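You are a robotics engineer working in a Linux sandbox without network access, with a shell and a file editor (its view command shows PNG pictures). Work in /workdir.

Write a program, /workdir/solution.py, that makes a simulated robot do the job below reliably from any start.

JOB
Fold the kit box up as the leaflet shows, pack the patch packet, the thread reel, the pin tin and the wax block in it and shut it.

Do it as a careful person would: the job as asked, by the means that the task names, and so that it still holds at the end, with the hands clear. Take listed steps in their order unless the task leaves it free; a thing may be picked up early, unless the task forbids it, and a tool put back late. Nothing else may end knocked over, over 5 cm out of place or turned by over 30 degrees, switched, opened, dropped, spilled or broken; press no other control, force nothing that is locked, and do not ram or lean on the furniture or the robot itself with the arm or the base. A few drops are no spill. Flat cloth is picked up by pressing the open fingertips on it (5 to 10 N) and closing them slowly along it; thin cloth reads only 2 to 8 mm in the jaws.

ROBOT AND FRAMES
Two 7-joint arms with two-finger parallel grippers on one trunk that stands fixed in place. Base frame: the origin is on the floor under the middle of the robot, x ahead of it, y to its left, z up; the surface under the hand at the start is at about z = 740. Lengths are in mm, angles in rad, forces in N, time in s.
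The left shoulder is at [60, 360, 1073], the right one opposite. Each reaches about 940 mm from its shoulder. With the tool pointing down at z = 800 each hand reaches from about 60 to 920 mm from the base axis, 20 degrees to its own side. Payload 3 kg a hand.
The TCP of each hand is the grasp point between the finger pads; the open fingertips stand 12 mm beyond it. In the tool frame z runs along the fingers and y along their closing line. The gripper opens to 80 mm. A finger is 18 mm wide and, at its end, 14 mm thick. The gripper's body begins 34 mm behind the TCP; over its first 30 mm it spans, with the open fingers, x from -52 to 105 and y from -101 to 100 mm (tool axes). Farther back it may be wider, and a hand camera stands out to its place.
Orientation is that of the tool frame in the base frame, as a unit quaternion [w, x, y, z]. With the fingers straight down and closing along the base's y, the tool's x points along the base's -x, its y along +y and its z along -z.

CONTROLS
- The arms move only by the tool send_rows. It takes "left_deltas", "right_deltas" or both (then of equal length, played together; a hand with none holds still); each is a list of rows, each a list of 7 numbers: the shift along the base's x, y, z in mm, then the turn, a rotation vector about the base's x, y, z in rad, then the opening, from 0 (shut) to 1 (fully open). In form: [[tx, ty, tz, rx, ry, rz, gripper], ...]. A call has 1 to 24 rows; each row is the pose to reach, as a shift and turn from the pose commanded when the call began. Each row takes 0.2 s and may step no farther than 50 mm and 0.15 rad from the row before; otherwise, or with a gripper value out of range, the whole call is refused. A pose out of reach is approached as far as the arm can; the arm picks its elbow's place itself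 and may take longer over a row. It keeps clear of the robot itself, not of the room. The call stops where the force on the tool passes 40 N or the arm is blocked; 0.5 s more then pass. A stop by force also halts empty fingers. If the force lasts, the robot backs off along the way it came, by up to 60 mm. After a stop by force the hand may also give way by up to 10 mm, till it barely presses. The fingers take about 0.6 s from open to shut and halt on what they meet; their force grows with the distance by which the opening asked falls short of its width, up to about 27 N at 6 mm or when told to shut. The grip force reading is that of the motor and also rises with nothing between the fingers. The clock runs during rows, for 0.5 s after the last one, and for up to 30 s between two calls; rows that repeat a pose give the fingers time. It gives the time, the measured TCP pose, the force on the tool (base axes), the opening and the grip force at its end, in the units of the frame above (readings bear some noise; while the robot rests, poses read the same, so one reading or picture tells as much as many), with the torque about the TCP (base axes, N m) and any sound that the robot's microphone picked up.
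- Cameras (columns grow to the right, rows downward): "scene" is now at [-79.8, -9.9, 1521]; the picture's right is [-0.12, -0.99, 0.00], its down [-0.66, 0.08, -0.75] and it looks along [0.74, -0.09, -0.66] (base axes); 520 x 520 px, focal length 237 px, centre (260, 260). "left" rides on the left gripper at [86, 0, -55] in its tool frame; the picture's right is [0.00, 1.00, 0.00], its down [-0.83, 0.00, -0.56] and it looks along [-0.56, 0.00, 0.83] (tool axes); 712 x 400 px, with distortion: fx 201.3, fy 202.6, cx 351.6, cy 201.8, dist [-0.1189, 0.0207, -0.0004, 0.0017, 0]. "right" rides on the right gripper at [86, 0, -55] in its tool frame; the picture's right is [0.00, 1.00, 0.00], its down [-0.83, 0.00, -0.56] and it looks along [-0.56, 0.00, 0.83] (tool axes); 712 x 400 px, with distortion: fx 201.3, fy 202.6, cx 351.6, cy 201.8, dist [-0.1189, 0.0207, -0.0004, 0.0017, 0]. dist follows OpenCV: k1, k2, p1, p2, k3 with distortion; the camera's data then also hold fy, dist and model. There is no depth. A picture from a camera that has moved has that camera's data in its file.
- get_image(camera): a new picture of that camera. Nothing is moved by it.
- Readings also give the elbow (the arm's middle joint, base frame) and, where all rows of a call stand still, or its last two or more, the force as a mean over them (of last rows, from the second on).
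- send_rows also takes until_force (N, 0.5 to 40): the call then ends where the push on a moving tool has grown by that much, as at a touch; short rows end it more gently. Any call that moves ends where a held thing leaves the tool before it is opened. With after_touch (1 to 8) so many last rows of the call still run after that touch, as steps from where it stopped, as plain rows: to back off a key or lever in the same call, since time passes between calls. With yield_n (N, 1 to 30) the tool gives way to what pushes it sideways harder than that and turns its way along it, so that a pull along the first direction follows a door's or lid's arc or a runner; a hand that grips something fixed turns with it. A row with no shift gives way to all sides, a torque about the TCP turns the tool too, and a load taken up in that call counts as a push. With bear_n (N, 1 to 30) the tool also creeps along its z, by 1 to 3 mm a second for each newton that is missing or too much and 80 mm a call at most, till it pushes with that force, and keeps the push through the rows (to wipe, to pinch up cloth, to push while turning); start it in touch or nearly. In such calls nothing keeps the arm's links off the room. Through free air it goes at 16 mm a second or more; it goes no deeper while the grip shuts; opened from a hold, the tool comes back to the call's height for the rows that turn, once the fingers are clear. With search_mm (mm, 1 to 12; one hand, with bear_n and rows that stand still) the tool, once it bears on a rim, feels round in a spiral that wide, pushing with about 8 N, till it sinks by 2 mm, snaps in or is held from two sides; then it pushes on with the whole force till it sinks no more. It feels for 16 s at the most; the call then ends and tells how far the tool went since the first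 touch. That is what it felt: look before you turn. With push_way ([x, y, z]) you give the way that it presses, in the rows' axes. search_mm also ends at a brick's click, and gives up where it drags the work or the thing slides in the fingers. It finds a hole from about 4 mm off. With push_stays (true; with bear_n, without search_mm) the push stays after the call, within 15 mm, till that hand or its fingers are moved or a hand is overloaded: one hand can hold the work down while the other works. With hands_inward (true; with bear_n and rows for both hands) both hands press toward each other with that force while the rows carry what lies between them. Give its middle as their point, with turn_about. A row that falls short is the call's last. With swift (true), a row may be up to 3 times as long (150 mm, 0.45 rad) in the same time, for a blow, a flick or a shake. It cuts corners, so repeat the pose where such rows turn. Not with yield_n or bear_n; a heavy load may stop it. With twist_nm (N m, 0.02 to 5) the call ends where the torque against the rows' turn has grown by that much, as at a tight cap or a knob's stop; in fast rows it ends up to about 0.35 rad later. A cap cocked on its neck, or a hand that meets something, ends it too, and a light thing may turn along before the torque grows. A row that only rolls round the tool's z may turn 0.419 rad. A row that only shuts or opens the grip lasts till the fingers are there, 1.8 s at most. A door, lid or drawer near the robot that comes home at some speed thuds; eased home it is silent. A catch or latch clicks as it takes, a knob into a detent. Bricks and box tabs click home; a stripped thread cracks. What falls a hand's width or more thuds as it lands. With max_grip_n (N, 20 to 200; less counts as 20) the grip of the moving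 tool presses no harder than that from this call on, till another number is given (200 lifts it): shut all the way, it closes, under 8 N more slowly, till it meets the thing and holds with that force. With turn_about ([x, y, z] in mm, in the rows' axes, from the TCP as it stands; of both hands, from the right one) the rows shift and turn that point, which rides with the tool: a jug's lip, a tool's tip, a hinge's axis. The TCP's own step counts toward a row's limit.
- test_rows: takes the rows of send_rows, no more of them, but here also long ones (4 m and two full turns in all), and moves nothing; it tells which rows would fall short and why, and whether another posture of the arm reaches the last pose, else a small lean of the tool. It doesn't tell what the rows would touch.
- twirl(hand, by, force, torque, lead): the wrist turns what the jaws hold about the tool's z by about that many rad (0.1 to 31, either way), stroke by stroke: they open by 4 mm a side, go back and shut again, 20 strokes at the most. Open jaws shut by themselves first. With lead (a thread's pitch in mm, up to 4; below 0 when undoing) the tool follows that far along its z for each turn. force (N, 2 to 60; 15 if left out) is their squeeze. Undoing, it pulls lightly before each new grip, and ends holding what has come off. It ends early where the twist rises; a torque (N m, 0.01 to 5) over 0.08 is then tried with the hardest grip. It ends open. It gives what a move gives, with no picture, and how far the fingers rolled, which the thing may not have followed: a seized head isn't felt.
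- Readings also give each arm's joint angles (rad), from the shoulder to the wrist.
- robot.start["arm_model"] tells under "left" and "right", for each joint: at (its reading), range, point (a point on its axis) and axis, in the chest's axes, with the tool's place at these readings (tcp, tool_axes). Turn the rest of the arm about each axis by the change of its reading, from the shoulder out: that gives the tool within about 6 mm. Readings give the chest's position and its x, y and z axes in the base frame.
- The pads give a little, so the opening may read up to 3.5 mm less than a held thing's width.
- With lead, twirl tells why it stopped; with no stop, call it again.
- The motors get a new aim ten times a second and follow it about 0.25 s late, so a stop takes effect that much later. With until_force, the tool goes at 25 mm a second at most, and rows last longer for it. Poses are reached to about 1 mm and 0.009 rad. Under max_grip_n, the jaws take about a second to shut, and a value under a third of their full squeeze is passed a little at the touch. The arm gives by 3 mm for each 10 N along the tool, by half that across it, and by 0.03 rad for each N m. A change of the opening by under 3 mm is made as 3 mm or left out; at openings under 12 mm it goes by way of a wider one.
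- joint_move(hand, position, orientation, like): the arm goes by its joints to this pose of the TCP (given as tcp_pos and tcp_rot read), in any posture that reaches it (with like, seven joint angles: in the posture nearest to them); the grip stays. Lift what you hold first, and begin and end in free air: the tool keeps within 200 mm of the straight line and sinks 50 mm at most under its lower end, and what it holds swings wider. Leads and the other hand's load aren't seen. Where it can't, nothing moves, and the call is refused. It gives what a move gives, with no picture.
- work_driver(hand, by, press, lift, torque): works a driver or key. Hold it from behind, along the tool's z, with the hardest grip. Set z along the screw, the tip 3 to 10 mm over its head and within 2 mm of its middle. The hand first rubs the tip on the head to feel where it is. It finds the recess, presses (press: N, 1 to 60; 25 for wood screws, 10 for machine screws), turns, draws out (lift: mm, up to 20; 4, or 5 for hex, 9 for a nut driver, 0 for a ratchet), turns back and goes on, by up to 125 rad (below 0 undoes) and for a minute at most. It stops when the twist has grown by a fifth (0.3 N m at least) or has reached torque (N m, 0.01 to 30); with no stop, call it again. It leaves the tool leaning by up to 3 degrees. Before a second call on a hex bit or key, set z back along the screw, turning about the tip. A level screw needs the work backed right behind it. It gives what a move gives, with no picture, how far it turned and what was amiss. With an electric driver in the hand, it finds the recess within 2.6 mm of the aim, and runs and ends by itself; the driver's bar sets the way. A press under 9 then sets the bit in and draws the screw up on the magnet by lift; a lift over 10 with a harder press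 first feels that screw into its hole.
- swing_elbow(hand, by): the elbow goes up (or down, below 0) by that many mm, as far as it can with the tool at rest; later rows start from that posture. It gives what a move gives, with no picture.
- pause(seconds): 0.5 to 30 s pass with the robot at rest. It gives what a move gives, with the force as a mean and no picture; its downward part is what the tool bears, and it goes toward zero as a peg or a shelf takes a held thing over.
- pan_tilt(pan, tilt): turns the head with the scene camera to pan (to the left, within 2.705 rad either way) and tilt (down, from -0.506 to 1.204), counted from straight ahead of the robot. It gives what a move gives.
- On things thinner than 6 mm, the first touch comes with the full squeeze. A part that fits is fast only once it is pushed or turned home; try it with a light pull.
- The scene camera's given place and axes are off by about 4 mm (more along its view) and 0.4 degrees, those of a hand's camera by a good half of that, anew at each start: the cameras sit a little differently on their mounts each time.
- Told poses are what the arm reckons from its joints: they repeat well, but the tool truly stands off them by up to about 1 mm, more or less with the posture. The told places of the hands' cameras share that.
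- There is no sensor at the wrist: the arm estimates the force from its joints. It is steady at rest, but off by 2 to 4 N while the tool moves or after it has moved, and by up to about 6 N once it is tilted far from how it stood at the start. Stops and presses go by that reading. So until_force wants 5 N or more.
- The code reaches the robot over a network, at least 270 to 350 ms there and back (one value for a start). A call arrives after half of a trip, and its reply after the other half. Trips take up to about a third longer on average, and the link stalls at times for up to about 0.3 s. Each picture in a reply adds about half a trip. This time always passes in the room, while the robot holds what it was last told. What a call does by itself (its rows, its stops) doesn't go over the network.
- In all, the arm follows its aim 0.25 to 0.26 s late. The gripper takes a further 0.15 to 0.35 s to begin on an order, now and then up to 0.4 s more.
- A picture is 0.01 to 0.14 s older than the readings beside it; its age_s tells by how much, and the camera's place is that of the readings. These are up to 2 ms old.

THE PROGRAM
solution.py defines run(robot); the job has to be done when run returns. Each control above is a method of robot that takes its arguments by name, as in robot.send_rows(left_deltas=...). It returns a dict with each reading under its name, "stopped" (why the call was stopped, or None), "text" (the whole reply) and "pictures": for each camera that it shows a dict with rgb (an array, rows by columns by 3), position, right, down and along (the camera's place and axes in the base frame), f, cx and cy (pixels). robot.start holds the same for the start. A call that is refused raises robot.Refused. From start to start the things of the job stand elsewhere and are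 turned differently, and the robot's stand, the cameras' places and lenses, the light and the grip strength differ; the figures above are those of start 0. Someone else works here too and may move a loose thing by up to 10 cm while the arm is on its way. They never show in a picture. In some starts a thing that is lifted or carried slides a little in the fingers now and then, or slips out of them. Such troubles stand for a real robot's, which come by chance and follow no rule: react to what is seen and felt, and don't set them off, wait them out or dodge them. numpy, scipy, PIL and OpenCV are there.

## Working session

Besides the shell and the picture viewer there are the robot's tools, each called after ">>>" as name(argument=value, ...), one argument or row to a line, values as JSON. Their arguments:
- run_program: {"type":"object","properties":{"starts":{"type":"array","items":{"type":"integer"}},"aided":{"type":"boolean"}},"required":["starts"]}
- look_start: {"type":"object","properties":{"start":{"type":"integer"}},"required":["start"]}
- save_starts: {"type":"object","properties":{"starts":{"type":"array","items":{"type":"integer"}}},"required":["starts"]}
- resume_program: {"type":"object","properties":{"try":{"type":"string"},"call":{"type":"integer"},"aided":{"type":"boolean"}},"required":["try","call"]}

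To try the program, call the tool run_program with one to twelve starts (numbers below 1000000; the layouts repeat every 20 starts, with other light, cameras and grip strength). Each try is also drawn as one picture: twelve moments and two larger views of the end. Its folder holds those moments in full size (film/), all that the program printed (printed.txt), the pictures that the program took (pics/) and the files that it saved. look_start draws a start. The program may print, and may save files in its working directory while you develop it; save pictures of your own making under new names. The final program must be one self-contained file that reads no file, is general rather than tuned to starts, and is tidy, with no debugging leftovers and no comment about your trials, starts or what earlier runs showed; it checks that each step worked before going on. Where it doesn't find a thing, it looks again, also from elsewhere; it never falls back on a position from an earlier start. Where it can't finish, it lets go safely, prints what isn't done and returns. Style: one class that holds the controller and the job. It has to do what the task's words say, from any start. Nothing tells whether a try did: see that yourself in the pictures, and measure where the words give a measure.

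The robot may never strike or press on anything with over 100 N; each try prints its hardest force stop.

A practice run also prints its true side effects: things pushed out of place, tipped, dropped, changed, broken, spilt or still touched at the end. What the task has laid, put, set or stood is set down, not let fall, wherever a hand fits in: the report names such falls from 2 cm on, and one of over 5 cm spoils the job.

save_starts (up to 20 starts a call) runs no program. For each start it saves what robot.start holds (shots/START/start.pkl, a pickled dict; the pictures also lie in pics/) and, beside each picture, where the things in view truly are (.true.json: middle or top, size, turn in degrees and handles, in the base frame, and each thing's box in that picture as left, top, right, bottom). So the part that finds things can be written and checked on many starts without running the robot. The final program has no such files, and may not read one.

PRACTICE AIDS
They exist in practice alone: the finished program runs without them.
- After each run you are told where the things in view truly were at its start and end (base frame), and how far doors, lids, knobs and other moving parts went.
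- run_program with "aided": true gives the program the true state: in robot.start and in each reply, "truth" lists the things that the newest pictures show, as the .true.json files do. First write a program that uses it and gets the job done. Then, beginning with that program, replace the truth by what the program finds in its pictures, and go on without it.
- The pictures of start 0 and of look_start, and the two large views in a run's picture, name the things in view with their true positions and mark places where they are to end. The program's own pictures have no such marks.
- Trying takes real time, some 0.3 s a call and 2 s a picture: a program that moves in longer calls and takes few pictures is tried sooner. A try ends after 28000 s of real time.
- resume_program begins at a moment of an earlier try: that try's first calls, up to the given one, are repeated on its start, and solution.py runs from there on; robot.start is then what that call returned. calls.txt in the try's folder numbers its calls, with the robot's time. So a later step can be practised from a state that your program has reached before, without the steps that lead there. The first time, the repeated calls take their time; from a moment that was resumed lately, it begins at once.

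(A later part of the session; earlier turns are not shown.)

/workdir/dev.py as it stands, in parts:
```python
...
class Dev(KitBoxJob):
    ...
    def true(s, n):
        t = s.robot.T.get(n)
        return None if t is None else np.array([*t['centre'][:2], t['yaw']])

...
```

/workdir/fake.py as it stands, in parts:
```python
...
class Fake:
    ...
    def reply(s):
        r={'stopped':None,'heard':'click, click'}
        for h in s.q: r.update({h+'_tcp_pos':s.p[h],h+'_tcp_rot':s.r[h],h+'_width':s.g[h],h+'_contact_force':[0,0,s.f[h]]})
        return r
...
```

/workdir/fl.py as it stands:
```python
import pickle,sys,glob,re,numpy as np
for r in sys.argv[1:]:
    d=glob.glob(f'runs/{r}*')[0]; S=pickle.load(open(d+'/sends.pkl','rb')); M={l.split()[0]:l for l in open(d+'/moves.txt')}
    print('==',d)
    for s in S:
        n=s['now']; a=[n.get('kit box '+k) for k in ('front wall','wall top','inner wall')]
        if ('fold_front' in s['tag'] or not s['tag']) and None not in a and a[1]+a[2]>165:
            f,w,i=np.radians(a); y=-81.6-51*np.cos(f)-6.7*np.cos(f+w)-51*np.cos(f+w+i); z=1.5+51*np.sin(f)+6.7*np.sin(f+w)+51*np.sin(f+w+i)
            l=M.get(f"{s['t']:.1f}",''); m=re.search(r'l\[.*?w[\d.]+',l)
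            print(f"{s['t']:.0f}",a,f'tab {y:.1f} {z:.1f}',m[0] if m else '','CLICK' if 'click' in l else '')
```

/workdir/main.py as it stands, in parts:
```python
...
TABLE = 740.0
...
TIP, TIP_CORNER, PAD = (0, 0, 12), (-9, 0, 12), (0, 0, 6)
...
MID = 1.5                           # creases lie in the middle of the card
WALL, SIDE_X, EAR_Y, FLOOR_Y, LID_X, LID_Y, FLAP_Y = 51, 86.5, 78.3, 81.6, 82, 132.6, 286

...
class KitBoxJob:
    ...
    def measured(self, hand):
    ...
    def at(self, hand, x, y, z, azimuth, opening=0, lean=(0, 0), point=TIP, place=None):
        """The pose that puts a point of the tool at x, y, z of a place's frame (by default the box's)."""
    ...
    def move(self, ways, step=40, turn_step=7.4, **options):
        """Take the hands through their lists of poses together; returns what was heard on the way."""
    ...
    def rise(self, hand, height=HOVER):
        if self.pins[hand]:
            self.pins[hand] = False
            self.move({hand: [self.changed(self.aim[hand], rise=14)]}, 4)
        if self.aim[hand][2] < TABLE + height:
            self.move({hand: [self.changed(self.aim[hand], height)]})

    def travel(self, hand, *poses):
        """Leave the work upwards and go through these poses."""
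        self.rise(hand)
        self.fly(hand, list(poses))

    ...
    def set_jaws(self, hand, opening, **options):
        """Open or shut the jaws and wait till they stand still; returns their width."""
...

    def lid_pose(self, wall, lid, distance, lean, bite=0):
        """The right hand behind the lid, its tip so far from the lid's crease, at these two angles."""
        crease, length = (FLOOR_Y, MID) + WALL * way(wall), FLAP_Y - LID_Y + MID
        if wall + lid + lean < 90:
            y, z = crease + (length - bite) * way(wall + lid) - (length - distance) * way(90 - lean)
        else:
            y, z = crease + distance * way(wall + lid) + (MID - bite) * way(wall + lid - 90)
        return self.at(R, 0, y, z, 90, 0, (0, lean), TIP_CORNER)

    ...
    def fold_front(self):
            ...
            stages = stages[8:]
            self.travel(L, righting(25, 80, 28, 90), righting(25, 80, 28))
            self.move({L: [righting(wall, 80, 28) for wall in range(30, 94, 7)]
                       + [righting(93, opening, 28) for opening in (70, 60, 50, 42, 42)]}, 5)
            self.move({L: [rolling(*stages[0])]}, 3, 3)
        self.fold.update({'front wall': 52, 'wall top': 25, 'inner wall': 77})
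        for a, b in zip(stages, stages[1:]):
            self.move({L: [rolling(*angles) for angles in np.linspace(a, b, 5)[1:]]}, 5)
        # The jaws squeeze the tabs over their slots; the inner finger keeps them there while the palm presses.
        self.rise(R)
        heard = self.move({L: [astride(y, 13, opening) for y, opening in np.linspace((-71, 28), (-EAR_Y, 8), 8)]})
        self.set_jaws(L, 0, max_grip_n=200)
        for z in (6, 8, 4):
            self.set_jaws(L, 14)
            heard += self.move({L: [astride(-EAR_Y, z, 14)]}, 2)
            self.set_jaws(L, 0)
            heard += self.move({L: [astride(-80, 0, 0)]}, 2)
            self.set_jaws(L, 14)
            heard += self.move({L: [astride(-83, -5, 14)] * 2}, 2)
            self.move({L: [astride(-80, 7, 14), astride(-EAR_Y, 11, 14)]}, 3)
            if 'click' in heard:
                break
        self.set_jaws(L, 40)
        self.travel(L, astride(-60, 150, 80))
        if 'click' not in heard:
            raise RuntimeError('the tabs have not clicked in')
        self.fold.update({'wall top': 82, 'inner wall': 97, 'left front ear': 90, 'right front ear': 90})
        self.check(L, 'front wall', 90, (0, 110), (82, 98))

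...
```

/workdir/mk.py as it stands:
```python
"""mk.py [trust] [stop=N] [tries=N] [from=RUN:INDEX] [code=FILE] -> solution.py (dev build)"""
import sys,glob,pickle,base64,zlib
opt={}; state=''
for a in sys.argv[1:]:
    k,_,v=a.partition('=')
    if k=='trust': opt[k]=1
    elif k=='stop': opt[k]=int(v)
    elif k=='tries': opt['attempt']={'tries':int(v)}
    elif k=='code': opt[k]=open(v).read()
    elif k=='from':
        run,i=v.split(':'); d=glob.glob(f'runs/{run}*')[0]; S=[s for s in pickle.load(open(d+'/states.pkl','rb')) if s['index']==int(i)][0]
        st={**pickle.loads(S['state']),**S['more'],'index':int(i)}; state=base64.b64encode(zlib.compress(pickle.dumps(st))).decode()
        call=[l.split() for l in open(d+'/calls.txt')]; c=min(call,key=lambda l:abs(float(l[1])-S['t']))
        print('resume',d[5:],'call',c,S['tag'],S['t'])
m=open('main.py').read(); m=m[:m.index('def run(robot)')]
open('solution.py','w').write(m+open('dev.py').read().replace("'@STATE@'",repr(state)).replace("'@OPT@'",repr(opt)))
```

```bash
cd /workdir && awk '$2>570 && $2<590' runs/056_start7/calls.txt; awk '$2>545 && $2<563' runs/055_start7/calls.txt; ./G 056 'fold_front' | sed -n 1,40p; grep -n "def fold_front" -A48 old/main_v3.py | sed -n 28,50p
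```

```text
260 570.3 s send_rows
261 572.7 s send_rows
262 574.4 s send_rows
263 577.8 s send_rows
264 579.9 s send_rows
265 581.2 s send_rows
266 583.1 s send_rows
267 584.8 s send_rows
268 586.7 s send_rows
269 588.0 s send_rows
270 589.8 s send_rows
246 546.5 s send_rows
247 548.2 s send_rows
248 550.0 s send_rows
249 551.5 s send_rows
250 554.3 s send_rows
251 555.8 s send_rows
252 557.1 s send_rows
253 558.4 s send_rows
254 560.7 s send_rows
255 562.6 s send_rows
#9 t=517 fold_front
519.0 set_up:374 r[-53.3 94.9 8.5] e[1.5 -0.1 -8.5] F[-1 -0 -0] w79.6 | [503 -134 179] LBE-38 LS92 IW23 RBE-39 RS91 LFE84
520.5 set_up:374 r[-52.9 95.3 97.2] e[1.9 0.3 -7.8] F[-1 -0 -1] w79.6 | RFE86
522.5 set_up:374 r[-20.1 275.6 141.6] e[1.7 0.1 -8.4] F[-1 -2 -1] w79.6 | 
523.6 set_up:374 r[-22.1 275.6 150.1] e[-0.3 -0 0.1] F[-1 -1 -1] w79.6 | 
524.7 set_up:376 l[20.7 -219.5 130.1] e[0.6 0.2 0.1] F[-0 -1 -0] w0.0 | 
p0 box [-1.1 -0.1 0.3] 0.86
528.8 stand_by:326 r[-21.9 274.7 150.6] e[0 -0.9 0.6] F[-0 -0 -1] w79.6 | 
529.9 stand_by:326 r[-21.8 273.4 150.5] e[0.1 -2.1 0.5] F[1 -0 -0] w79.6 | 
531.0 stand_by:326 r[-21.8 272.3 150.5] e[0.1 -3.2 0.5] F[0 -0 -0] w79.6 | 
534.1 stand_by:326 r[-21.5 275.5 149.7] e[0.3 0.1 -0.3] F[-1 -1 0] w79.6 | 
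stand_by right 9.4s elbow 79 [-1.6 1.4 1.6 2.4 -1.4 1.5 -2.4] [-0.3 -0.1 -0.3 0.2 -0.1 0.1]
536.9 pin:357 r[-54 95.9 104.8] e[0.4 1.2 -0.2] F[-1 -1 -0] w79.6 | 
539.4 pin:358 r[-53.8 95.5 11.9] e[0.7 0.7 -0.1] F[-1 -0 0] w79.6 | 
542.9 pin:362 r[-53.6 95.1 3.2] e[0.9 0.3 6] F[2 2 14] w79.7 | 
544.3 pin:365 r[-53.6 95.1 3.1] e[0.9 0.3 9.7] F[4 4 24] w79.7 | 
elb 46/86
p1 box [-1.2 0.2 0.1] 0.90
546.7 fold_front:1185 l[20.5 -235.2 13.8] e[1 -0.2 -0.2] F[1 -0 1] w42.0 r[-53.7 95 3.1] e[0.8 0.2 9.7] F[4 4 24] w79.7 | 
548.9 fold_front:1186<<module>:4 l[19.7 -222.7 5.7] e[0.2 -0.7 0.7] F[-0 -0 0] w42.0 r[-53.7 95 3.1] e[0.8 0.2 9.7] F[4 4 24] w79.7 | 
550.6 fold_front:1196<<module>:4 l[20.2 -216.8 16.3] e[0.7 -0.2 0.1] F[0 -1 0] w41.8 r[-53.7 95 3.1] e[0.8 0.2 9.7] F[3 3 24] w79.7 | IW26 WT3
553.2 fold_front:1196<<module>:4 l[20 -201.2 43.1] e[0.6 0 0.3] F[-1 -3 0] w41.8 r[-53.8 94.9 3.1] e[0.7 0.1 9.7] F[4 4 24] w79.7 | IW37 WT8 FW11
556.5 fold_front:1196<<module>:4 l[20.1 -160.4 78.9] e[0.7 -0.6 0.2] F[-1 -3 -0] w41.7 r[-53.8 94.9 3.1] e[0.7 0.1 9.7] F[3 4 24] w79.7 | IW45 WT11 FW37 LS89
559.0 fold_front:1196<<module>:4 l[19.7 -122 90] e[0.4 -0.2 0.9] F[-1 -2 1] w41.8 r[-53.8 94.9 3.1] e[0.7 0.1 9.7] F[3 4 24] w79.7 | FW63 RFE88 LFE87
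561.5 fold_front:1196<<module>:4 l[19.5 -90.3 85.3] e[0.2 -0.4 1.2] F[-2 -2 2] w41.9 r[-53.9 94.9 3.1] e[0.6 0.1 9.7] F[3 3 24] w79.7 | IW47 FW83 LFE89
563.2 fold_front:1196<<module>:4 l[19.5 -75.6 73.6] e[0.2 0.3 2.1] F[-0 -2 4] w41.9 r[-53.9 94.9 3.1] e[0.6 0.1 9.7] F[3 3 24] w79.7 | IW55 WT15 FW90 RFE90
565.2 fold_front:1196<<module>:4 l[19.4 -68.8 60] e[0.1 -0 1.7] F[-2 -2 4] w34.3 r[-53.9 94.9 3.1] e[0.6 0.1 9.7] F[3 4 24] w79.7 | IW75
566.9 fold_front:1196<<module>:4 l[20.1 -66.7 48.7] e[0.8 0.1 1.7] F[-0 -1 4] w37.2 r[-53.9 94.9 3.1] e[0.6 0.1 9.7] F[3 4 24] w79.7 | IW95
568.6 fold_front:1196<<module>:4 l[19.8 -66 34.4] e[0.5 0.7 1.4] F[-1 0 3] w40.3 r[-53.9 94.8 3.1] e[0.6 -0 9.7] F[3 4 24] w79.7 | IW113
570.3 fold_front:1196<<module>:4 l[20.2 -69.2 19.9] e[0.9 0.5 1.3] F[-1 2 2] w33.5 r[-53.9 94.8 3.1] e[0.6 -0 9.7] F[4 4 24] w79.7 | IW133
572.7 fold_front:1198<<module>:4 r[-53.9 98.7 7.3] e[0.6 0.9 -0.1] F[-0 -1 -1] w79.6 | [503 -131 179] WT10
574.4 fold_front:1198<<module>:4 r[-53.5 98.2 104.9] e[1 0.4 -0.1] F[-1 -2 -1] w79.6 | 
577.8 fold_front:1199<<module>:4 l[19.4 -70.8 12.6] e[0.1 0.6 -0.4] F[0 0 -0] w23.0 | [503 -127 179] IW135 WT23
579.9 fold_front:1200<<module>:4 l[19.5 -78.7 12.8] e[0.2 -0.3 -0.2] F[-0 1 -0] w8.9 | [503 -134 179] IW124 WT55
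581.2 fold_front:1200<<module>:4 l[19.5 -78.6 12.9] e[0.2 -0.2 -0.1] F[-0 1 -0] w8.9 | IW122 WT57
583.1 fold_front:1202<<module>:4 l[19.3 -75.5 13.1] e[0.1 -0.1 0.1] F[-1 1 -0] w14.5 | [503 -131 179] IW125 WT46
584.8 fold_front:1203<<module>:4 l[18.8 -75.5 11.4] e[-0.4 -0.1 5.4] F[3 -3 12] w14.7 | 
586.7 fold_front:1204<<module>:4 l[19.7 -78.7 10.3] e[-0.5 -0.3 4.3] F[1 -2 12] w8.9 | [504 -134 179] IW122 WT57
588.0 fold_front:1204<<module>:4 l[19.7 -78.6 10.3] e[-0.5 -0.2 4.3] F[0 -2 12] w8.9 | 
589.8 fold_front:1205<<module>:4 l[18.2 -78.8 10.3] e[-0.6 1.6 10.3] F[2 -3 23] w8.9 | [504 -134 180]
1180-            self.move({L: [astride(-230, 5, 42), rolling(*stages[0])]}, 4)
1181-        else:
1182-            # A wall that has sprung back is stood up with the outer finger first.
1183-            stages = stages[9:]
1184-            self.travel(L, righting(25, 80, 28, 90), righting(25, 80, 28))
1185-            self.move({L: [righting(wall, 80, 28) for wall in range(30, 94, 7)]
1186-                       + [righting(93, opening, 28) for opening in (70, 60, 50, 42, 42)]}, 5)
1187-            self.move({L: [rolling(*stages[0])]}, 3, 3)
1188-        self.fold.update({'front wall': 52, 'wall top': 25, 'inner wall': 77})
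1189-        for a, b in zip(stages, stages[1:]):
1190-            self.move({L: [rolling(*angles) for angles in np.linspace(a, b, 5)[1:]]}, 5)
1191-        # The jaws bring the tabs over their slots, then the palm presses the wall's top.
1192-        heard = self.move({L: [astride(-83, 24, 14), astride(-82, 12, 14)]}, 2)
1193-        for opening, y, z in ((9, -81, -1), (0, -80, -1), (9, -84, -4)):
1194-            if heard.count('click') < 2:
1195-                self.move({L: [astride(y, 11, self.aim[L][6])]}, 3)
1196-                self.set_jaws(L, opening, max_grip_n=20)
1197-                heard += self.move({L: [astride(y, z, opening)] * 3}, 2)
1198-        self.set_jaws(L, 14)
1199-        self.move({L: [astride(-80, 10, 14), astride(-EAR_Y, 14, 40), astride(-EAR_Y, 14, 40),
1200-                       astride(-EAR_Y, HOVER, 40)]}, 10)
1201-        self.travel(L, astride(-60, 150, 80))
```

```bash
cd /workdir && cat > c2.py <<'E'
self.aim={h:self.measured(h) for h in (L,R)}
self.aim[L][6]=0; self.aim[R][6]=80
self.box=self.true('kit box')
def astride(y,z,o): return self.at(L,18,y,z,0,o)
w=self.reply['left_width']
for extra,z in ((0.7,-5),(0.3,-6),(1.1,-6)):
    self.set_jaws(L,15)
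    self.move({L:[astride(-78.3,12,15)]},2)
    self.move({L:[astride(-78.3,12,w+extra)]*3},2)
    self.move({L:[astride(-78.3,12,w+extra)]*2},2)
    h=''
    for zz in (6,2,-2,z):
        h+=self.move({L:[astride(-78.3-(10-zz)/4,zz,w+extra)]*2},2)
    self.move({L:[astride(-78.3,12,w+extra)]},2)
    if 'click' in h: break
E
python3 mk.py trust tries=1 stop=10 from=045_start7:9 code=c2.py
```

```text
resume 045_start7 call ['210', '474.0', 's', 'send_rows'] fold_front  474.0
```

>>> resume_program(
  try="056_start7",
  call=265,
  aided=true,
)

```text
start 7: the program ran to its end; ended at 614 s after 19 calls; force stops 0; side effects: kit box front is still touched; kit box inner is still touched; picture: runs/057_start7/film.png
truly, at the start (base frame, mm): kit box middle [437.0, -201.0, 741.0], turned -179.0 degrees; patch packet middle [705.0, 141.0, 750.0], turned 144.0 degrees; kit box inside top [437.0, -203.0, 743.0], turned -179.0 degrees; thread reel middle [605.0, 13.0, 754.0], turned -72.0 degrees; pin tin middle [690.0, 5.0, 749.0], turned -85.0 degrees; wax block middle [612.0, 253.0, 749.0], turned -32.0 degrees; folded teal t-shirt middle [444.0, 436.0, 791.0], turned -90.0 degrees; folded teal t-shirt middle [446.0, 442.0, 771.0], turned -89.0 degrees; folded teal t-shirt middle [434.0, 436.0, 750.0], turned -91.0 degrees; kit box left side middle [549.0, -198.0, 741.0], turned to 0.0 degrees (shut 90.0, open 0.0); kit box left front ear middle [546.0, -91.0, 741.0], turned to -0.0 degrees (shut 90.0, open 0.0); kit box front wall middle [434.0, -94.0, 741.0], turned to -0.0 degrees (shut 90.0, open 0.0); kit box wall top middle [434.0, -65.0, 741.0], turned to -0.0 degrees (shut 90.0, open 0.0); kit box inner wall middle [433.0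, -36.0, 741.0], turned to -0.0 degrees (shut 90.0, open 0.0); kit box left back ear middle [551.0, -305.0, 741.0], turned to 0.0 degrees (shut 90.0, open 0.0); kit box back wall middle [439.0, -308.0, 741.0], turned to -0.0 degrees (shut 90.0, open 0.0)
truly, at the end (base frame, mm): kit box middle [504.0, -134.0, 744.0], turned 179.0 degrees; patch packet middle [705.0, 141.0, 750.0], turned 144.0 degrees; kit box inside top [504.0, -136.0, 746.0], turned 179.0 degrees; thread reel middle [521.0, 220.0, 754.0], turned -73.0 degrees; pin tin middle [741.0, 20.0, 749.0], turned 4.0 degrees; wax block middle [612.0, 253.0, 749.0], turned -32.0 degrees; kit box front wall middle [505.0, -52.0, 771.0], turned to 89.6 degrees (shut 90.0, open 0.0); kit box inner wall middle [505.0, -59.0, 772.0], turned to 98.8 degrees (shut 90.0, open 0.0); kit box wall top middle [505.0, -56.0, 797.0], turned to 81.6 degrees (shut 90.0, open 0.0); kit box right front ear middle [448.0, -55.0, 770.0], turned to 89.6 degrees (shut 90.0, open 0.0); kit box left front ear middle [562.0, -57.0, 770.0], turned to 89.6 degrees (shut 90.0, open 0.0); kit box left back ear middle [606.0, -237.0, 769.0], turned to -38.1 degrees (shut 90.0, open 0.0); kit box right side middle [418.0, -133.0, 770.0], turned to 90.8 degrees (shut 90.0, open 0.0); kit box back wall middle [502.0, -241.0, 743.0], turned to -0.1 degrees (shut 90.0, open 0.0); kit box left side middle [590.0, -136.0, 770.0], turned to 90.5 degrees (shut 90.0, open 0.0); kit box lid middle [501.0, -343.0, 743.0], turned to 0.1 degrees (shut 90.0, open 0.0)
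truly, parts that move: kit box left side turns from 90 (shut) to 0 (open) degrees: 0 at the start, 0 to 91.8 on the way, 90.5 at the end; kit box left front ear turns from 90 (shut) to 0 (open) degrees: -0 at the start, -0 to 90 on the way, 89.6 at the end; kit box front wall turns from 90 (shut) to 0 (open) degrees: -0 at the start, -0 to 90.6 on the way, 89.6 at the end; kit box wall top turns from 90 (shut) to 0 (open) degrees: -0 at the start, -0 to 81.6 on the way, 81.6 at the end; kit box inner wall turns from 90 (shut) to 0 (open) degrees: -0 at the start, -0 to 135.2 on the way, 98.8 at the end; kit box left back ear turns from 90 (shut) to 0 (open) degrees: 0 at the start, -38.1 to 0 on the way, -38.1 at the end; kit box back wall turns from 90 (shut) to 0 (open) degrees: -0 at the start, -1.5 to -0 on the way, -0.1 at the end; kit box lid turns from 90 (shut) to 0 (open) degrees: 0 at the start, -0.6 to 0.1 on the way, 0.1 at the end
```

```bash
cd /workdir && python3 fl.py 057; ./G 057
```

```text
== runs/057_start7
583 [90.4, 46.2, 124.0] tab -68.0 6.8 l[19.2 -75.4 13 ] e[-0.1 0.1 0.2] F[-1 1 -0] w15.3 
584 [90.5, 46.0, 124.5] tab -68.3 6.7 l[18.9 -75.3 12.6] e[-0 -0.1 0.6] F[0 -0 1] w15.2 
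586 [90.6, 56.7, 122.5] tab -75.2 5.1 l[19 -78.1 12.5] e[-0 0.1 0.5] F[0 0 -0] w8.9 
587 [90.6, 57.3, 122.0] tab -75.3 5.1 l[18.9 -78.1 12.5] e[-0.1 0.1 0.5] F[0 0 -1] w8.9 
589 [90.6, 57.9, 121.4] tab -75.3 5.0 l[18.9 -78 12.4] e[-0.1 1.2 6.4] F[2 -1 13] w8.9 
591 [90.5, 58.4, 120.9] tab -75.2 5.0 l[19.8 -77.9 12.3] e[-0.2 2.3 10.3] F[3 -1 22] w8.9 
593 [90.5, 59.0, 120.4] tab -75.3 4.9 l[19.6 -78.8 12.2] e[-0.4 3.4 14.2] F[4 -1 31] w8.9 
594 [90.5, 59.6, 119.9] tab -75.3 4.8 l[19.5 -78.8 12 ] e[-0.5 4.1 17 ] F[2 -0 37] w8.9 
597 [90.5, 59.9, 119.6] tab -75.3 4.8 l[19.4 -78 11.9] e[0.5 0.2 -0.1] F[0 -0 1] w8.9 
598 [90.1, 50.3, 120.4] tab -68.2 6.4 l[19.4 -74.9 12.1] e[0.5 0.3 0.1] F[-0 0 1] w15.3 
600 [90.1, 50.3, 120.4] tab -68.2 6.4 l[19.4 -74.9 12.1] e[0.5 0.3 0.1] F[-0 0 1] w15.3 
602 [90.5, 56.0, 121.7] tab -74.0 5.2 l[19.4 -78.1 12 ] e[0.5 0.2 0 ] F[-0 -0 0] w10.0 
603 [90.5, 57.3, 120.9] tab -74.3 5.1 l[19.4 -78.1 12 ] e[0.5 0.2 0 ] F[-0 -0 0] w9.7 
605 [90.5, 59.3, 119.8] tab -75.0 4.9 l[19.3 -78.4 10.5] e[0.4 0.9 4.5] F[1 -1 9] w9.4 
606 [90.5, 59.7, 119.6] tab -75.2 4.8 l[19.2 -78.5 10.5] e[0.3 1.8 8.5] F[-0 -1 1] w9.3 
608 [90.5, 60.2, 119.1] tab -75.1 4.8 l[19.1 -78.4 10.4] e[0.2 1.9 8.4] F[2 -1 18] w9.3 
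609 [90.1, 66.3, 113.4] tab -75.2 4.2 l[18.8 -78.6 9.7] e[-0.1 2.7 11.7] F[3 -1 26] w9.5 
611 [89.6, 81.6, 98.8] tab -75.3 2.5 l[18.6 -78.7 8.1] e[-0.3 3.6 14.1] F[4 -3 32] w9.8 CLICK
614 [89.6, 81.6, 98.8] tab -75.3 2.5 l[18.7 -78.2 11.9] e[-0.2 0.1 -0.1] F[-0 0 -0] w9.5 
 ; off <module>:13<<module>:75 left [0.4 -3.4 14.2 -0 0 0.5] ; off <module>:13<<module>:75 left [0.5 -4.2 17 -0 -0.1 0.3] ; 606.2 <module>:13<<module>:75 stopped in row 1 (left hand): the held thing left the tool; ; off <module>:13<<module>:75 left [0.3 -3.6 14.1 -0 -0.6 0.1] ; 611.1 <module>:13<<module>:75 click, click
```

```bash
cd /workdir && cp main.py old/main_v4.py && python3 - <<'E'
s=open('main.py').read()
a=s.index("        # The jaws squeeze the tabs over their slots;")
b=s.index("        self.fold.update({'wall top': 82")
s=s[:a]+'''        self.rise(R)
        self.lock_tabs(x)
'''+s[b:]
s=s.replace("self.fold.update({'wall top': 82, 'inner wall': 97,","self.fold.update({'wall top': 87, 'inner wall': 93,")
new='''    def lock_tabs(self, x):
        """Bring the inner wall's tabs over their slots with the left jaws and press them home with the palm."""
        def astride(y, z, opening):
            return self.at(L, x, y, z, 0, opening)

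        def press(opening, *depths):
            sounds = ''
            self.set_jaws(L, opening)
            for depth in depths:
                z = self.measured(L)[2] - TIP[2] - TABLE - depth
                sounds += self.move({L: [astride(-EAR_Y - depth / 4, z, opening)] * 2}, 2, until_force=40)
            return sounds

        heard = self.move({L: [astride(y, 13, opening) for y, opening in np.linspace((-71, 28), (-EAR_Y, 8), 8)]})
        self.set_jaws(L, 0, max_grip_n=200)
        # Shut jaws overcome the creases, but their friction holds the wall; jaws set to its thickness only guide it.
        for opening in (0, FRONT_THICKNESS, FRONT_THICKNESS, 0, FRONT_THICKNESS):
            self.set_jaws(L, 14)
            heard += self.move({L: [astride(-EAR_Y, 7, 14)]}, 2)
            heard += press(opening, *((10, 14, 16) if opening else (10,))) + press(14, 14)
            self.move({L: [astride(-EAR_Y, 11, 14)]}, 3)
            if 'click' in heard:
                break
        self.set_jaws(L, 40)
        self.travel(L, astride(-60, 150, 80))
        if 'click' not in heard:
            raise RuntimeError('the tabs have not clicked in')

    def lid_pose('''
s=s.replace("    def lid_pose(",new,1)
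s=s.replace("WALL, SIDE_X, EAR_Y,","FRONT_THICKNESS = 9.3               # of the front wall, the ears and the inner wall together\nWALL, SIDE_X, EAR_Y,",1)
open('main.py','w').write(s)
E
cat > c2.py <<'E'
self.aim={h:self.measured(h) for h in (L,R)}
self.aim[L][6]=33; self.aim[R][6]=80
self.box=self.true('kit box')+(0,-3,0)
self.lock_tabs(18)
E
python3 mk.py trust tries=1 stop=10 from=045_start7:9 code=c2.py
```

```text
resume 045_start7 call ['210', '474.0', 's', 'send_rows'] fold_front  474.0
```

>>> resume_program(
  try="056_start7",
  call=262,
  aided=true,
)

```text
start 7: the program ran to its end; ended at 618 s after 24 calls; force stops 0; side effects: none; picture: runs/058_start7/film.png
truly, at the start (base frame, mm): kit box middle [437.0, -201.0, 741.0], turned -179.0 degrees; patch packet middle [705.0, 141.0, 750.0], turned 144.0 degrees; kit box inside top [437.0, -203.0, 743.0], turned -179.0 degrees; thread reel middle [605.0, 13.0, 754.0], turned -72.0 degrees; pin tin middle [690.0, 5.0, 749.0], turned -85.0 degrees; wax block middle [612.0, 253.0, 749.0], turned -32.0 degrees; folded teal t-shirt middle [444.0, 436.0, 791.0], turned -90.0 degrees; folded teal t-shirt middle [446.0, 442.0, 771.0], turned -89.0 degrees; folded teal t-shirt middle [434.0, 436.0, 750.0], turned -91.0 degrees; kit box left side middle [549.0, -198.0, 741.0], turned to 0.0 degrees (shut 90.0, open 0.0); kit box left front ear middle [546.0, -91.0, 741.0], turned to -0.0 degrees (shut 90.0, open 0.0); kit box front wall middle [434.0, -94.0, 741.0], turned to -0.0 degrees (shut 90.0, open 0.0); kit box wall top middle [434.0, -65.0, 741.0], turned to -0.0 degrees (shut 90.0, open 0.0); kit box inner wall middle [433.0, -36.0, 741.0], turned to -0.0 degrees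 (shut 90.0, open 0.0); kit box left back ear middle [551.0, -305.0, 741.0], turned to 0.0 degrees (shut 90.0, open 0.0); kit box back wall middle [439.0, -308.0, 741.0], turned to -0.0 degrees (shut 90.0, open 0.0)
truly, at the end (base frame, mm): kit box middle [504.0, -134.0, 742.0], turned 179.0 degrees; patch packet middle [705.0, 141.0, 750.0], turned 144.0 degrees; kit box inside top [504.0, -136.0, 743.0], turned 179.0 degrees; thread reel middle [521.0, 220.0, 754.0], turned -73.0 degrees; pin tin middle [741.0, 20.0, 749.0], turned 4.0 degrees; wax block middle [612.0, 253.0, 749.0], turned -32.0 degrees; kit box left back ear middle [606.0, -237.0, 767.0], turned to -38.0 degrees (shut 90.0, open 0.0); kit box wall top middle [505.0, -56.0, 793.0], turned to 88.1 degrees (shut 90.0, open 0.0); kit box back wall middle [502.0, -241.0, 742.0], turned to -0.1 degrees (shut 90.0, open 0.0); kit box left side middle [590.0, -136.0, 767.0], turned to 90.4 degrees (shut 90.0, open 0.0); kit box inner wall middle [505.0, -59.0, 768.0], turned to 91.1 degrees (shut 90.0, open 0.0); kit box front wall middle [506.0, -52.0, 767.0], turned to 89.4 degrees (shut 90.0, open 0.0); kit box right front ear middle [449.0, -55.0, 767.0], turned to 89.6 degrees (shut 90.0, open 0.0); kit box left front ear middle [562.0, -57.0, 767.0], turned to 89.6 degrees (shut 90.0, open 0.0); kit box right side middle [418.0, -132.0, 767.0], turned to 90.6 degrees (shut 90.0, open 0.0); kit box lid middle [500.0, -343.0, 741.0], turned to 0.1 degrees (shut 90.0, open 0.0)
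truly, parts that move: kit box left side turns from 90 (shut) to 0 (open) degrees: 0 at the start, 0 to 91.8 on the way, 90.4 at the end; kit box left front ear turns from 90 (shut) to 0 (open) degrees: -0 at the start, -0 to 90 on the way, 89.6 at the end; kit box front wall turns from 90 (shut) to 0 (open) degrees: -0 at the start, -0 to 90.6 on the way, 89.4 at the end; kit box wall top turns from 90 (shut) to 0 (open) degrees: -0 at the start, -0 to 89.4 on the way, 88.1 at the end; kit box inner wall turns from 90 (shut) to 0 (open) degrees: -0 at the start, -0 to 135.8 on the way, 91.1 at the end; kit box left back ear turns from 90 (shut) to 0 (open) degrees: 0 at the start, -38.1 to 0 on the way, -38 at the end; kit box back wall turns from 90 (shut) to 0 (open) degrees: -0 at the start, -1.5 to 0.1 on the way, -0.1 at the end; kit box lid turns from 90 (shut) to 0 (open) degrees: 0 at the start, -0.5 to 0.1 on the way, 0.1 at the end
```

```bash
cd /workdir && python3 fl.py 058; awk '$2>540 && $2<560' runs/055_start7/calls.txt; ./G 055 fold_front | tail -22 | head -8
```

```text
== runs/058_start7
580 [90.6, 56.0, 123.2] tab -75.3 5.2 l[19.5 -78.4 12.9] e[0.5 -0.1 -0.1] F[-0 -0 -0] w8.8 
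581 [90.6, 57.1, 122.2] tab -75.3 5.1 l[19.5 -78.4 13 ] e[0.5 -0.1 0 ] F[-0 -0 0] w8.9 
583 [90.3, 49.8, 122.1] tab -69.3 6.3 l[19.3 -75.3 13 ] e[0.4 0 0 ] F[-0 0 0] w14.3 
584 [90.5, 49.2, 122.8] tab -69.4 6.3 l[18.7 -75.5 11.3] e[-0.2 -0.2 4.3] F[2 -3 10] w14.4 
586 [90.6, 57.3, 122.0] tab -75.3 5.1 l[19.3 -77.9 10.7] e[-0.6 -0.5 3.7] F[-1 -3 10] w8.9 
588 [90.6, 57.7, 121.7] tab -75.4 5.0 l[19.3 -77.8 10.7] e[-0.6 -0.4 3.7] F[-1 -3 10] w8.9 
590 [90.5, 58.3, 121.1] tab -75.3 5.0 l[19.3 -77.7 10.6] e[-0.6 2.1 9.9] F[0 -2 23] w8.9 
592 [90.2, 52.9, 119.7] tab -69.7 5.9 l[19.3 -75.8 11.1] e[-0.6 2 10.4] F[-0 0 1] w14.2 
594 [89.6, 62.2, 110.5] tab -69.2 5.1 l[19.2 -75.8 10.3] e[-0.7 3 13.2] F[2 -1 27] w15.0 
596 [90.0, 55.6, 117.1] tab -69.6 5.7 l[19.2 -76.2 10.9] e[0.3 0.1 -0.1] F[0 -1 -0] w14.3 
597 [90.0, 55.3, 117.3] tab -69.5 5.7 l[19.2 -76 11.1] e[0.3 0.3 0.1] F[0 -0 -0] w14.3 
598 [90.2, 55.2, 117.2] tab -69.3 5.7 l[19.1 -75.8 10.7] e[0.2 0.5 3.7] F[2 -3 9] w14.5 
600 [90.5, 58.9, 119.8] tab -74.7 4.9 l[18.9 -78.2 10.6] e[-0 1.1 3.6] F[0 -0 -0] w9.6 
602 [90.5, 59.1, 119.7] tab -74.8 4.9 l[18.9 -78.2 10.6] e[-0 1 3.6] F[1 -0 6] w9.6 
604 [90.3, 62.4, 116.8] tab -74.9 4.6 l[18.6 -78.3 10.2] e[-0.3 3.4 9.6] F[2 -0 20] w9.5 
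605 [89.6, 80.6, 99.7] tab -75.3 2.6 l[18.4 -78.9 8.5] e[-0.5 3.8 12.3] F[3 -0 26] w9.8 CLICK
607 [89.6, 81.4, 99.0] tab -75.3 2.5 l[18.2 -78.7 8.4] e[-0.7 4.5 15.9] F[4 -2 35] w10.0 
609 [89.5, 80.5, 98.6] tab -74.2 2.7 l[18.2 -77.8 8.5] e[-0.7 4.4 16 ] F[0 -1 2] w13.6 
611 [89.5, 89.4, 91.1] tab -75.3 1.6 l[18.4 -77.5 7.3] e[-0.5 4.2 12.8] F[0 2 29] w13.6 
613 [89.4, 88.1, 91.1] tab -74.2 1.8 l[19 -77.8 10.7] e[-0 0.5 -0.3] F[-1 0 -0] w13.6 
615 [89.4, 88.1, 91.1] tab -74.2 1.8 l[19 -77.8 10.6] e[-0 0.5 -0.4] F[-1 0 -0] w39.6 
616 [89.4, 88.1, 91.1] tab -74.2 1.8 l[19.2 -78.5 104.9] e[0.2 -0.2 -0.1] F[-1 0 0] w39.6 
618 [89.4, 88.1, 91.1] tab -74.2 1.8 l[19.2 -59.9 150.1] e[0.1 0.1 0.1] F[1 -0 0] w79.6 
243 541.1 s send_rows
244 543.0 s send_rows
245 544.8 s send_rows
246 546.5 s send_rows
247 548.2 s send_rows
248 550.0 s send_rows
249 551.5 s send_rows
250 554.3 s send_rows
251 555.8 s send_rows
252 557.1 s send_rows
253 558.4 s send_rows
546.5 fold_front:1196 l[19.8 -65.3 35.3] e[0.2 1.2 2.3] F[-1 -0 7] w38.6 r[-54 95.4 2.8] e[-1.1 -0.1 8.1] F[1 3 21] w79.3 | WT98 IW23
548.2 fold_front:1196 l[19.7 -68.2 20.5] e[0.1 1.3 1.9] F[1 2 5] w33.0 r[-54 95.3 2.8] e[-1.1 -0.2 8.1] F[1 3 20] w79.3 | IW47
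550.0 fold_front:1198 r[-54.2 96.9 8.3] e[-0.3 0.4 -0.4] F[-1 1 -1] w79.6 | [503 -133 179]
551.5 fold_front:1198 r[-53.8 98.3 104.5] e[0 0.8 -0.5] F[-1 -1 -0] w79.6 | [503 -132 179]
554.3 fold_front:1199 l[18 -72.4 15.2] e[-0.5 1.6 2.2] F[-2 0 4] w22.5 | [503 -130 179] IW65 WT95
555.8 fold_front:1200 l[18.2 -76.9 15.6] e[-0.4 0.2 2.6] F[-0 -5 10] w10.9 | [503 -133 179] IW107 WT70
557.1 fold_front:1200 l[18.1 -77.8 15.5] e[-0.5 0.4 2.5] F[-0 -3 6] w9.2 | [503 -134 179] IW109
558.4 fold_front:1200 l[18.1 -77.7 15.5] e[-0.5 0.5 2.5] F[-0 -3 6] w9.2 | 
```

>>> resume_program(
  try="055_start7",
  call=249,
  aided=true,
)

```text
start 7: the program ran to its end; ended at 608 s after 32 calls; force stops 0; side effects: none; picture: runs/059_start7/film.png
truly, at the start (base frame, mm): kit box middle [437.0, -201.0, 741.0], turned -179.0 degrees; patch packet middle [705.0, 141.0, 750.0], turned 144.0 degrees; kit box inside top [437.0, -203.0, 743.0], turned -179.0 degrees; thread reel middle [605.0, 13.0, 754.0], turned -72.0 degrees; pin tin middle [690.0, 5.0, 749.0], turned -85.0 degrees; wax block middle [612.0, 253.0, 749.0], turned -32.0 degrees; folded teal t-shirt middle [444.0, 436.0, 791.0], turned -90.0 degrees; folded teal t-shirt middle [446.0, 442.0, 771.0], turned -89.0 degrees; folded teal t-shirt middle [434.0, 436.0, 750.0], turned -91.0 degrees; kit box left side middle [549.0, -198.0, 741.0], turned to 0.0 degrees (shut 90.0, open 0.0); kit box left front ear middle [546.0, -91.0, 741.0], turned to -0.0 degrees (shut 90.0, open 0.0); kit box front wall middle [434.0, -94.0, 741.0], turned to -0.0 degrees (shut 90.0, open 0.0); kit box wall top middle [434.0, -65.0, 741.0], turned to -0.0 degrees (shut 90.0, open 0.0); kit box inner wall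 middle [433.0, -36.0, 741.0], turned to -0.0 degrees (shut 90.0, open 0.0); kit box left back ear middle [551.0, -305.0, 741.0], turned to 0.0 degrees (shut 90.0, open 0.0); kit box back wall middle [439.0, -308.0, 741.0], turned to -0.0 degrees (shut 90.0, open 0.0)
truly, at the end (base frame, mm): kit box middle [504.0, -134.0, 742.0], turned 179.0 degrees; patch packet middle [705.0, 141.0, 750.0], turned 144.0 degrees; kit box inside top [504.0, -136.0, 743.0], turned 179.0 degrees; thread reel middle [521.0, 220.0, 754.0], turned -73.0 degrees; pin tin middle [741.0, 20.0, 749.0], turned 4.0 degrees; wax block middle [612.0, 253.0, 749.0], turned -32.0 degrees; kit box left back ear middle [607.0, -236.0, 767.0], turned to -38.0 degrees (shut 90.0, open 0.0); kit box wall top middle [505.0, -56.0, 793.0], turned to 90.2 degrees (shut 90.0, open 0.0); kit box back wall middle [502.0, -241.0, 742.0], turned to -0.1 degrees (shut 90.0, open 0.0); kit box left side middle [590.0, -135.0, 767.0], turned to 90.0 degrees (shut 90.0, open 0.0); kit box inner wall middle [505.0, -60.0, 767.0], turned to 89.0 degrees (shut 90.0, open 0.0); kit box front wall middle [505.0, -52.0, 767.0], turned to 89.4 degrees (shut 90.0, open 0.0); kit box right front ear middle [448.0, -55.0, 767.0], turned to 89.6 degrees (shut 90.0, open 0.0); kit box left front ear middle [562.0, -57.0, 767.0], turned to 89.6 degrees (shut 90.0, open 0.0); kit box right side middle [417.0, -133.0, 767.0], turned to 90.1 degrees (shut 90.0, open 0.0); kit box lid middle [501.0, -343.0, 741.0], turned to 0.1 degrees (shut 90.0, open 0.0)
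truly, parts that move: kit box left side turns from 90 (shut) to 0 (open) degrees: 0 at the start, 0 to 91.9 on the way, 90 at the end; kit box left front ear turns from 90 (shut) to 0 (open) degrees: -0 at the start, -0 to 90.1 on the way, 89.6 at the end; kit box front wall turns from 90 (shut) to 0 (open) degrees: -0 at the start, -0 to 90.5 on the way, 89.4 at the end; kit box wall top turns from 90 (shut) to 0 (open) degrees: -0 at the start, -0 to 98.2 on the way, 90.2 at the end; kit box inner wall turns from 90 (shut) to 0 (open) degrees: -0 at the start, -0 to 109.4 on the way, 89 at the end; kit box left back ear turns from 90 (shut) to 0 (open) degrees: 0 at the start, -38.1 to 0 on the way, -38 at the end; kit box back wall turns from 90 (shut) to 0 (open) degrees: -0 at the start, -1 to -0 on the way, -0.1 at the end; kit box lid turns from 90 (shut) to 0 (open) degrees: 0 at the start, -0.1 to 0.1 on the way, 0.1 at the end
```

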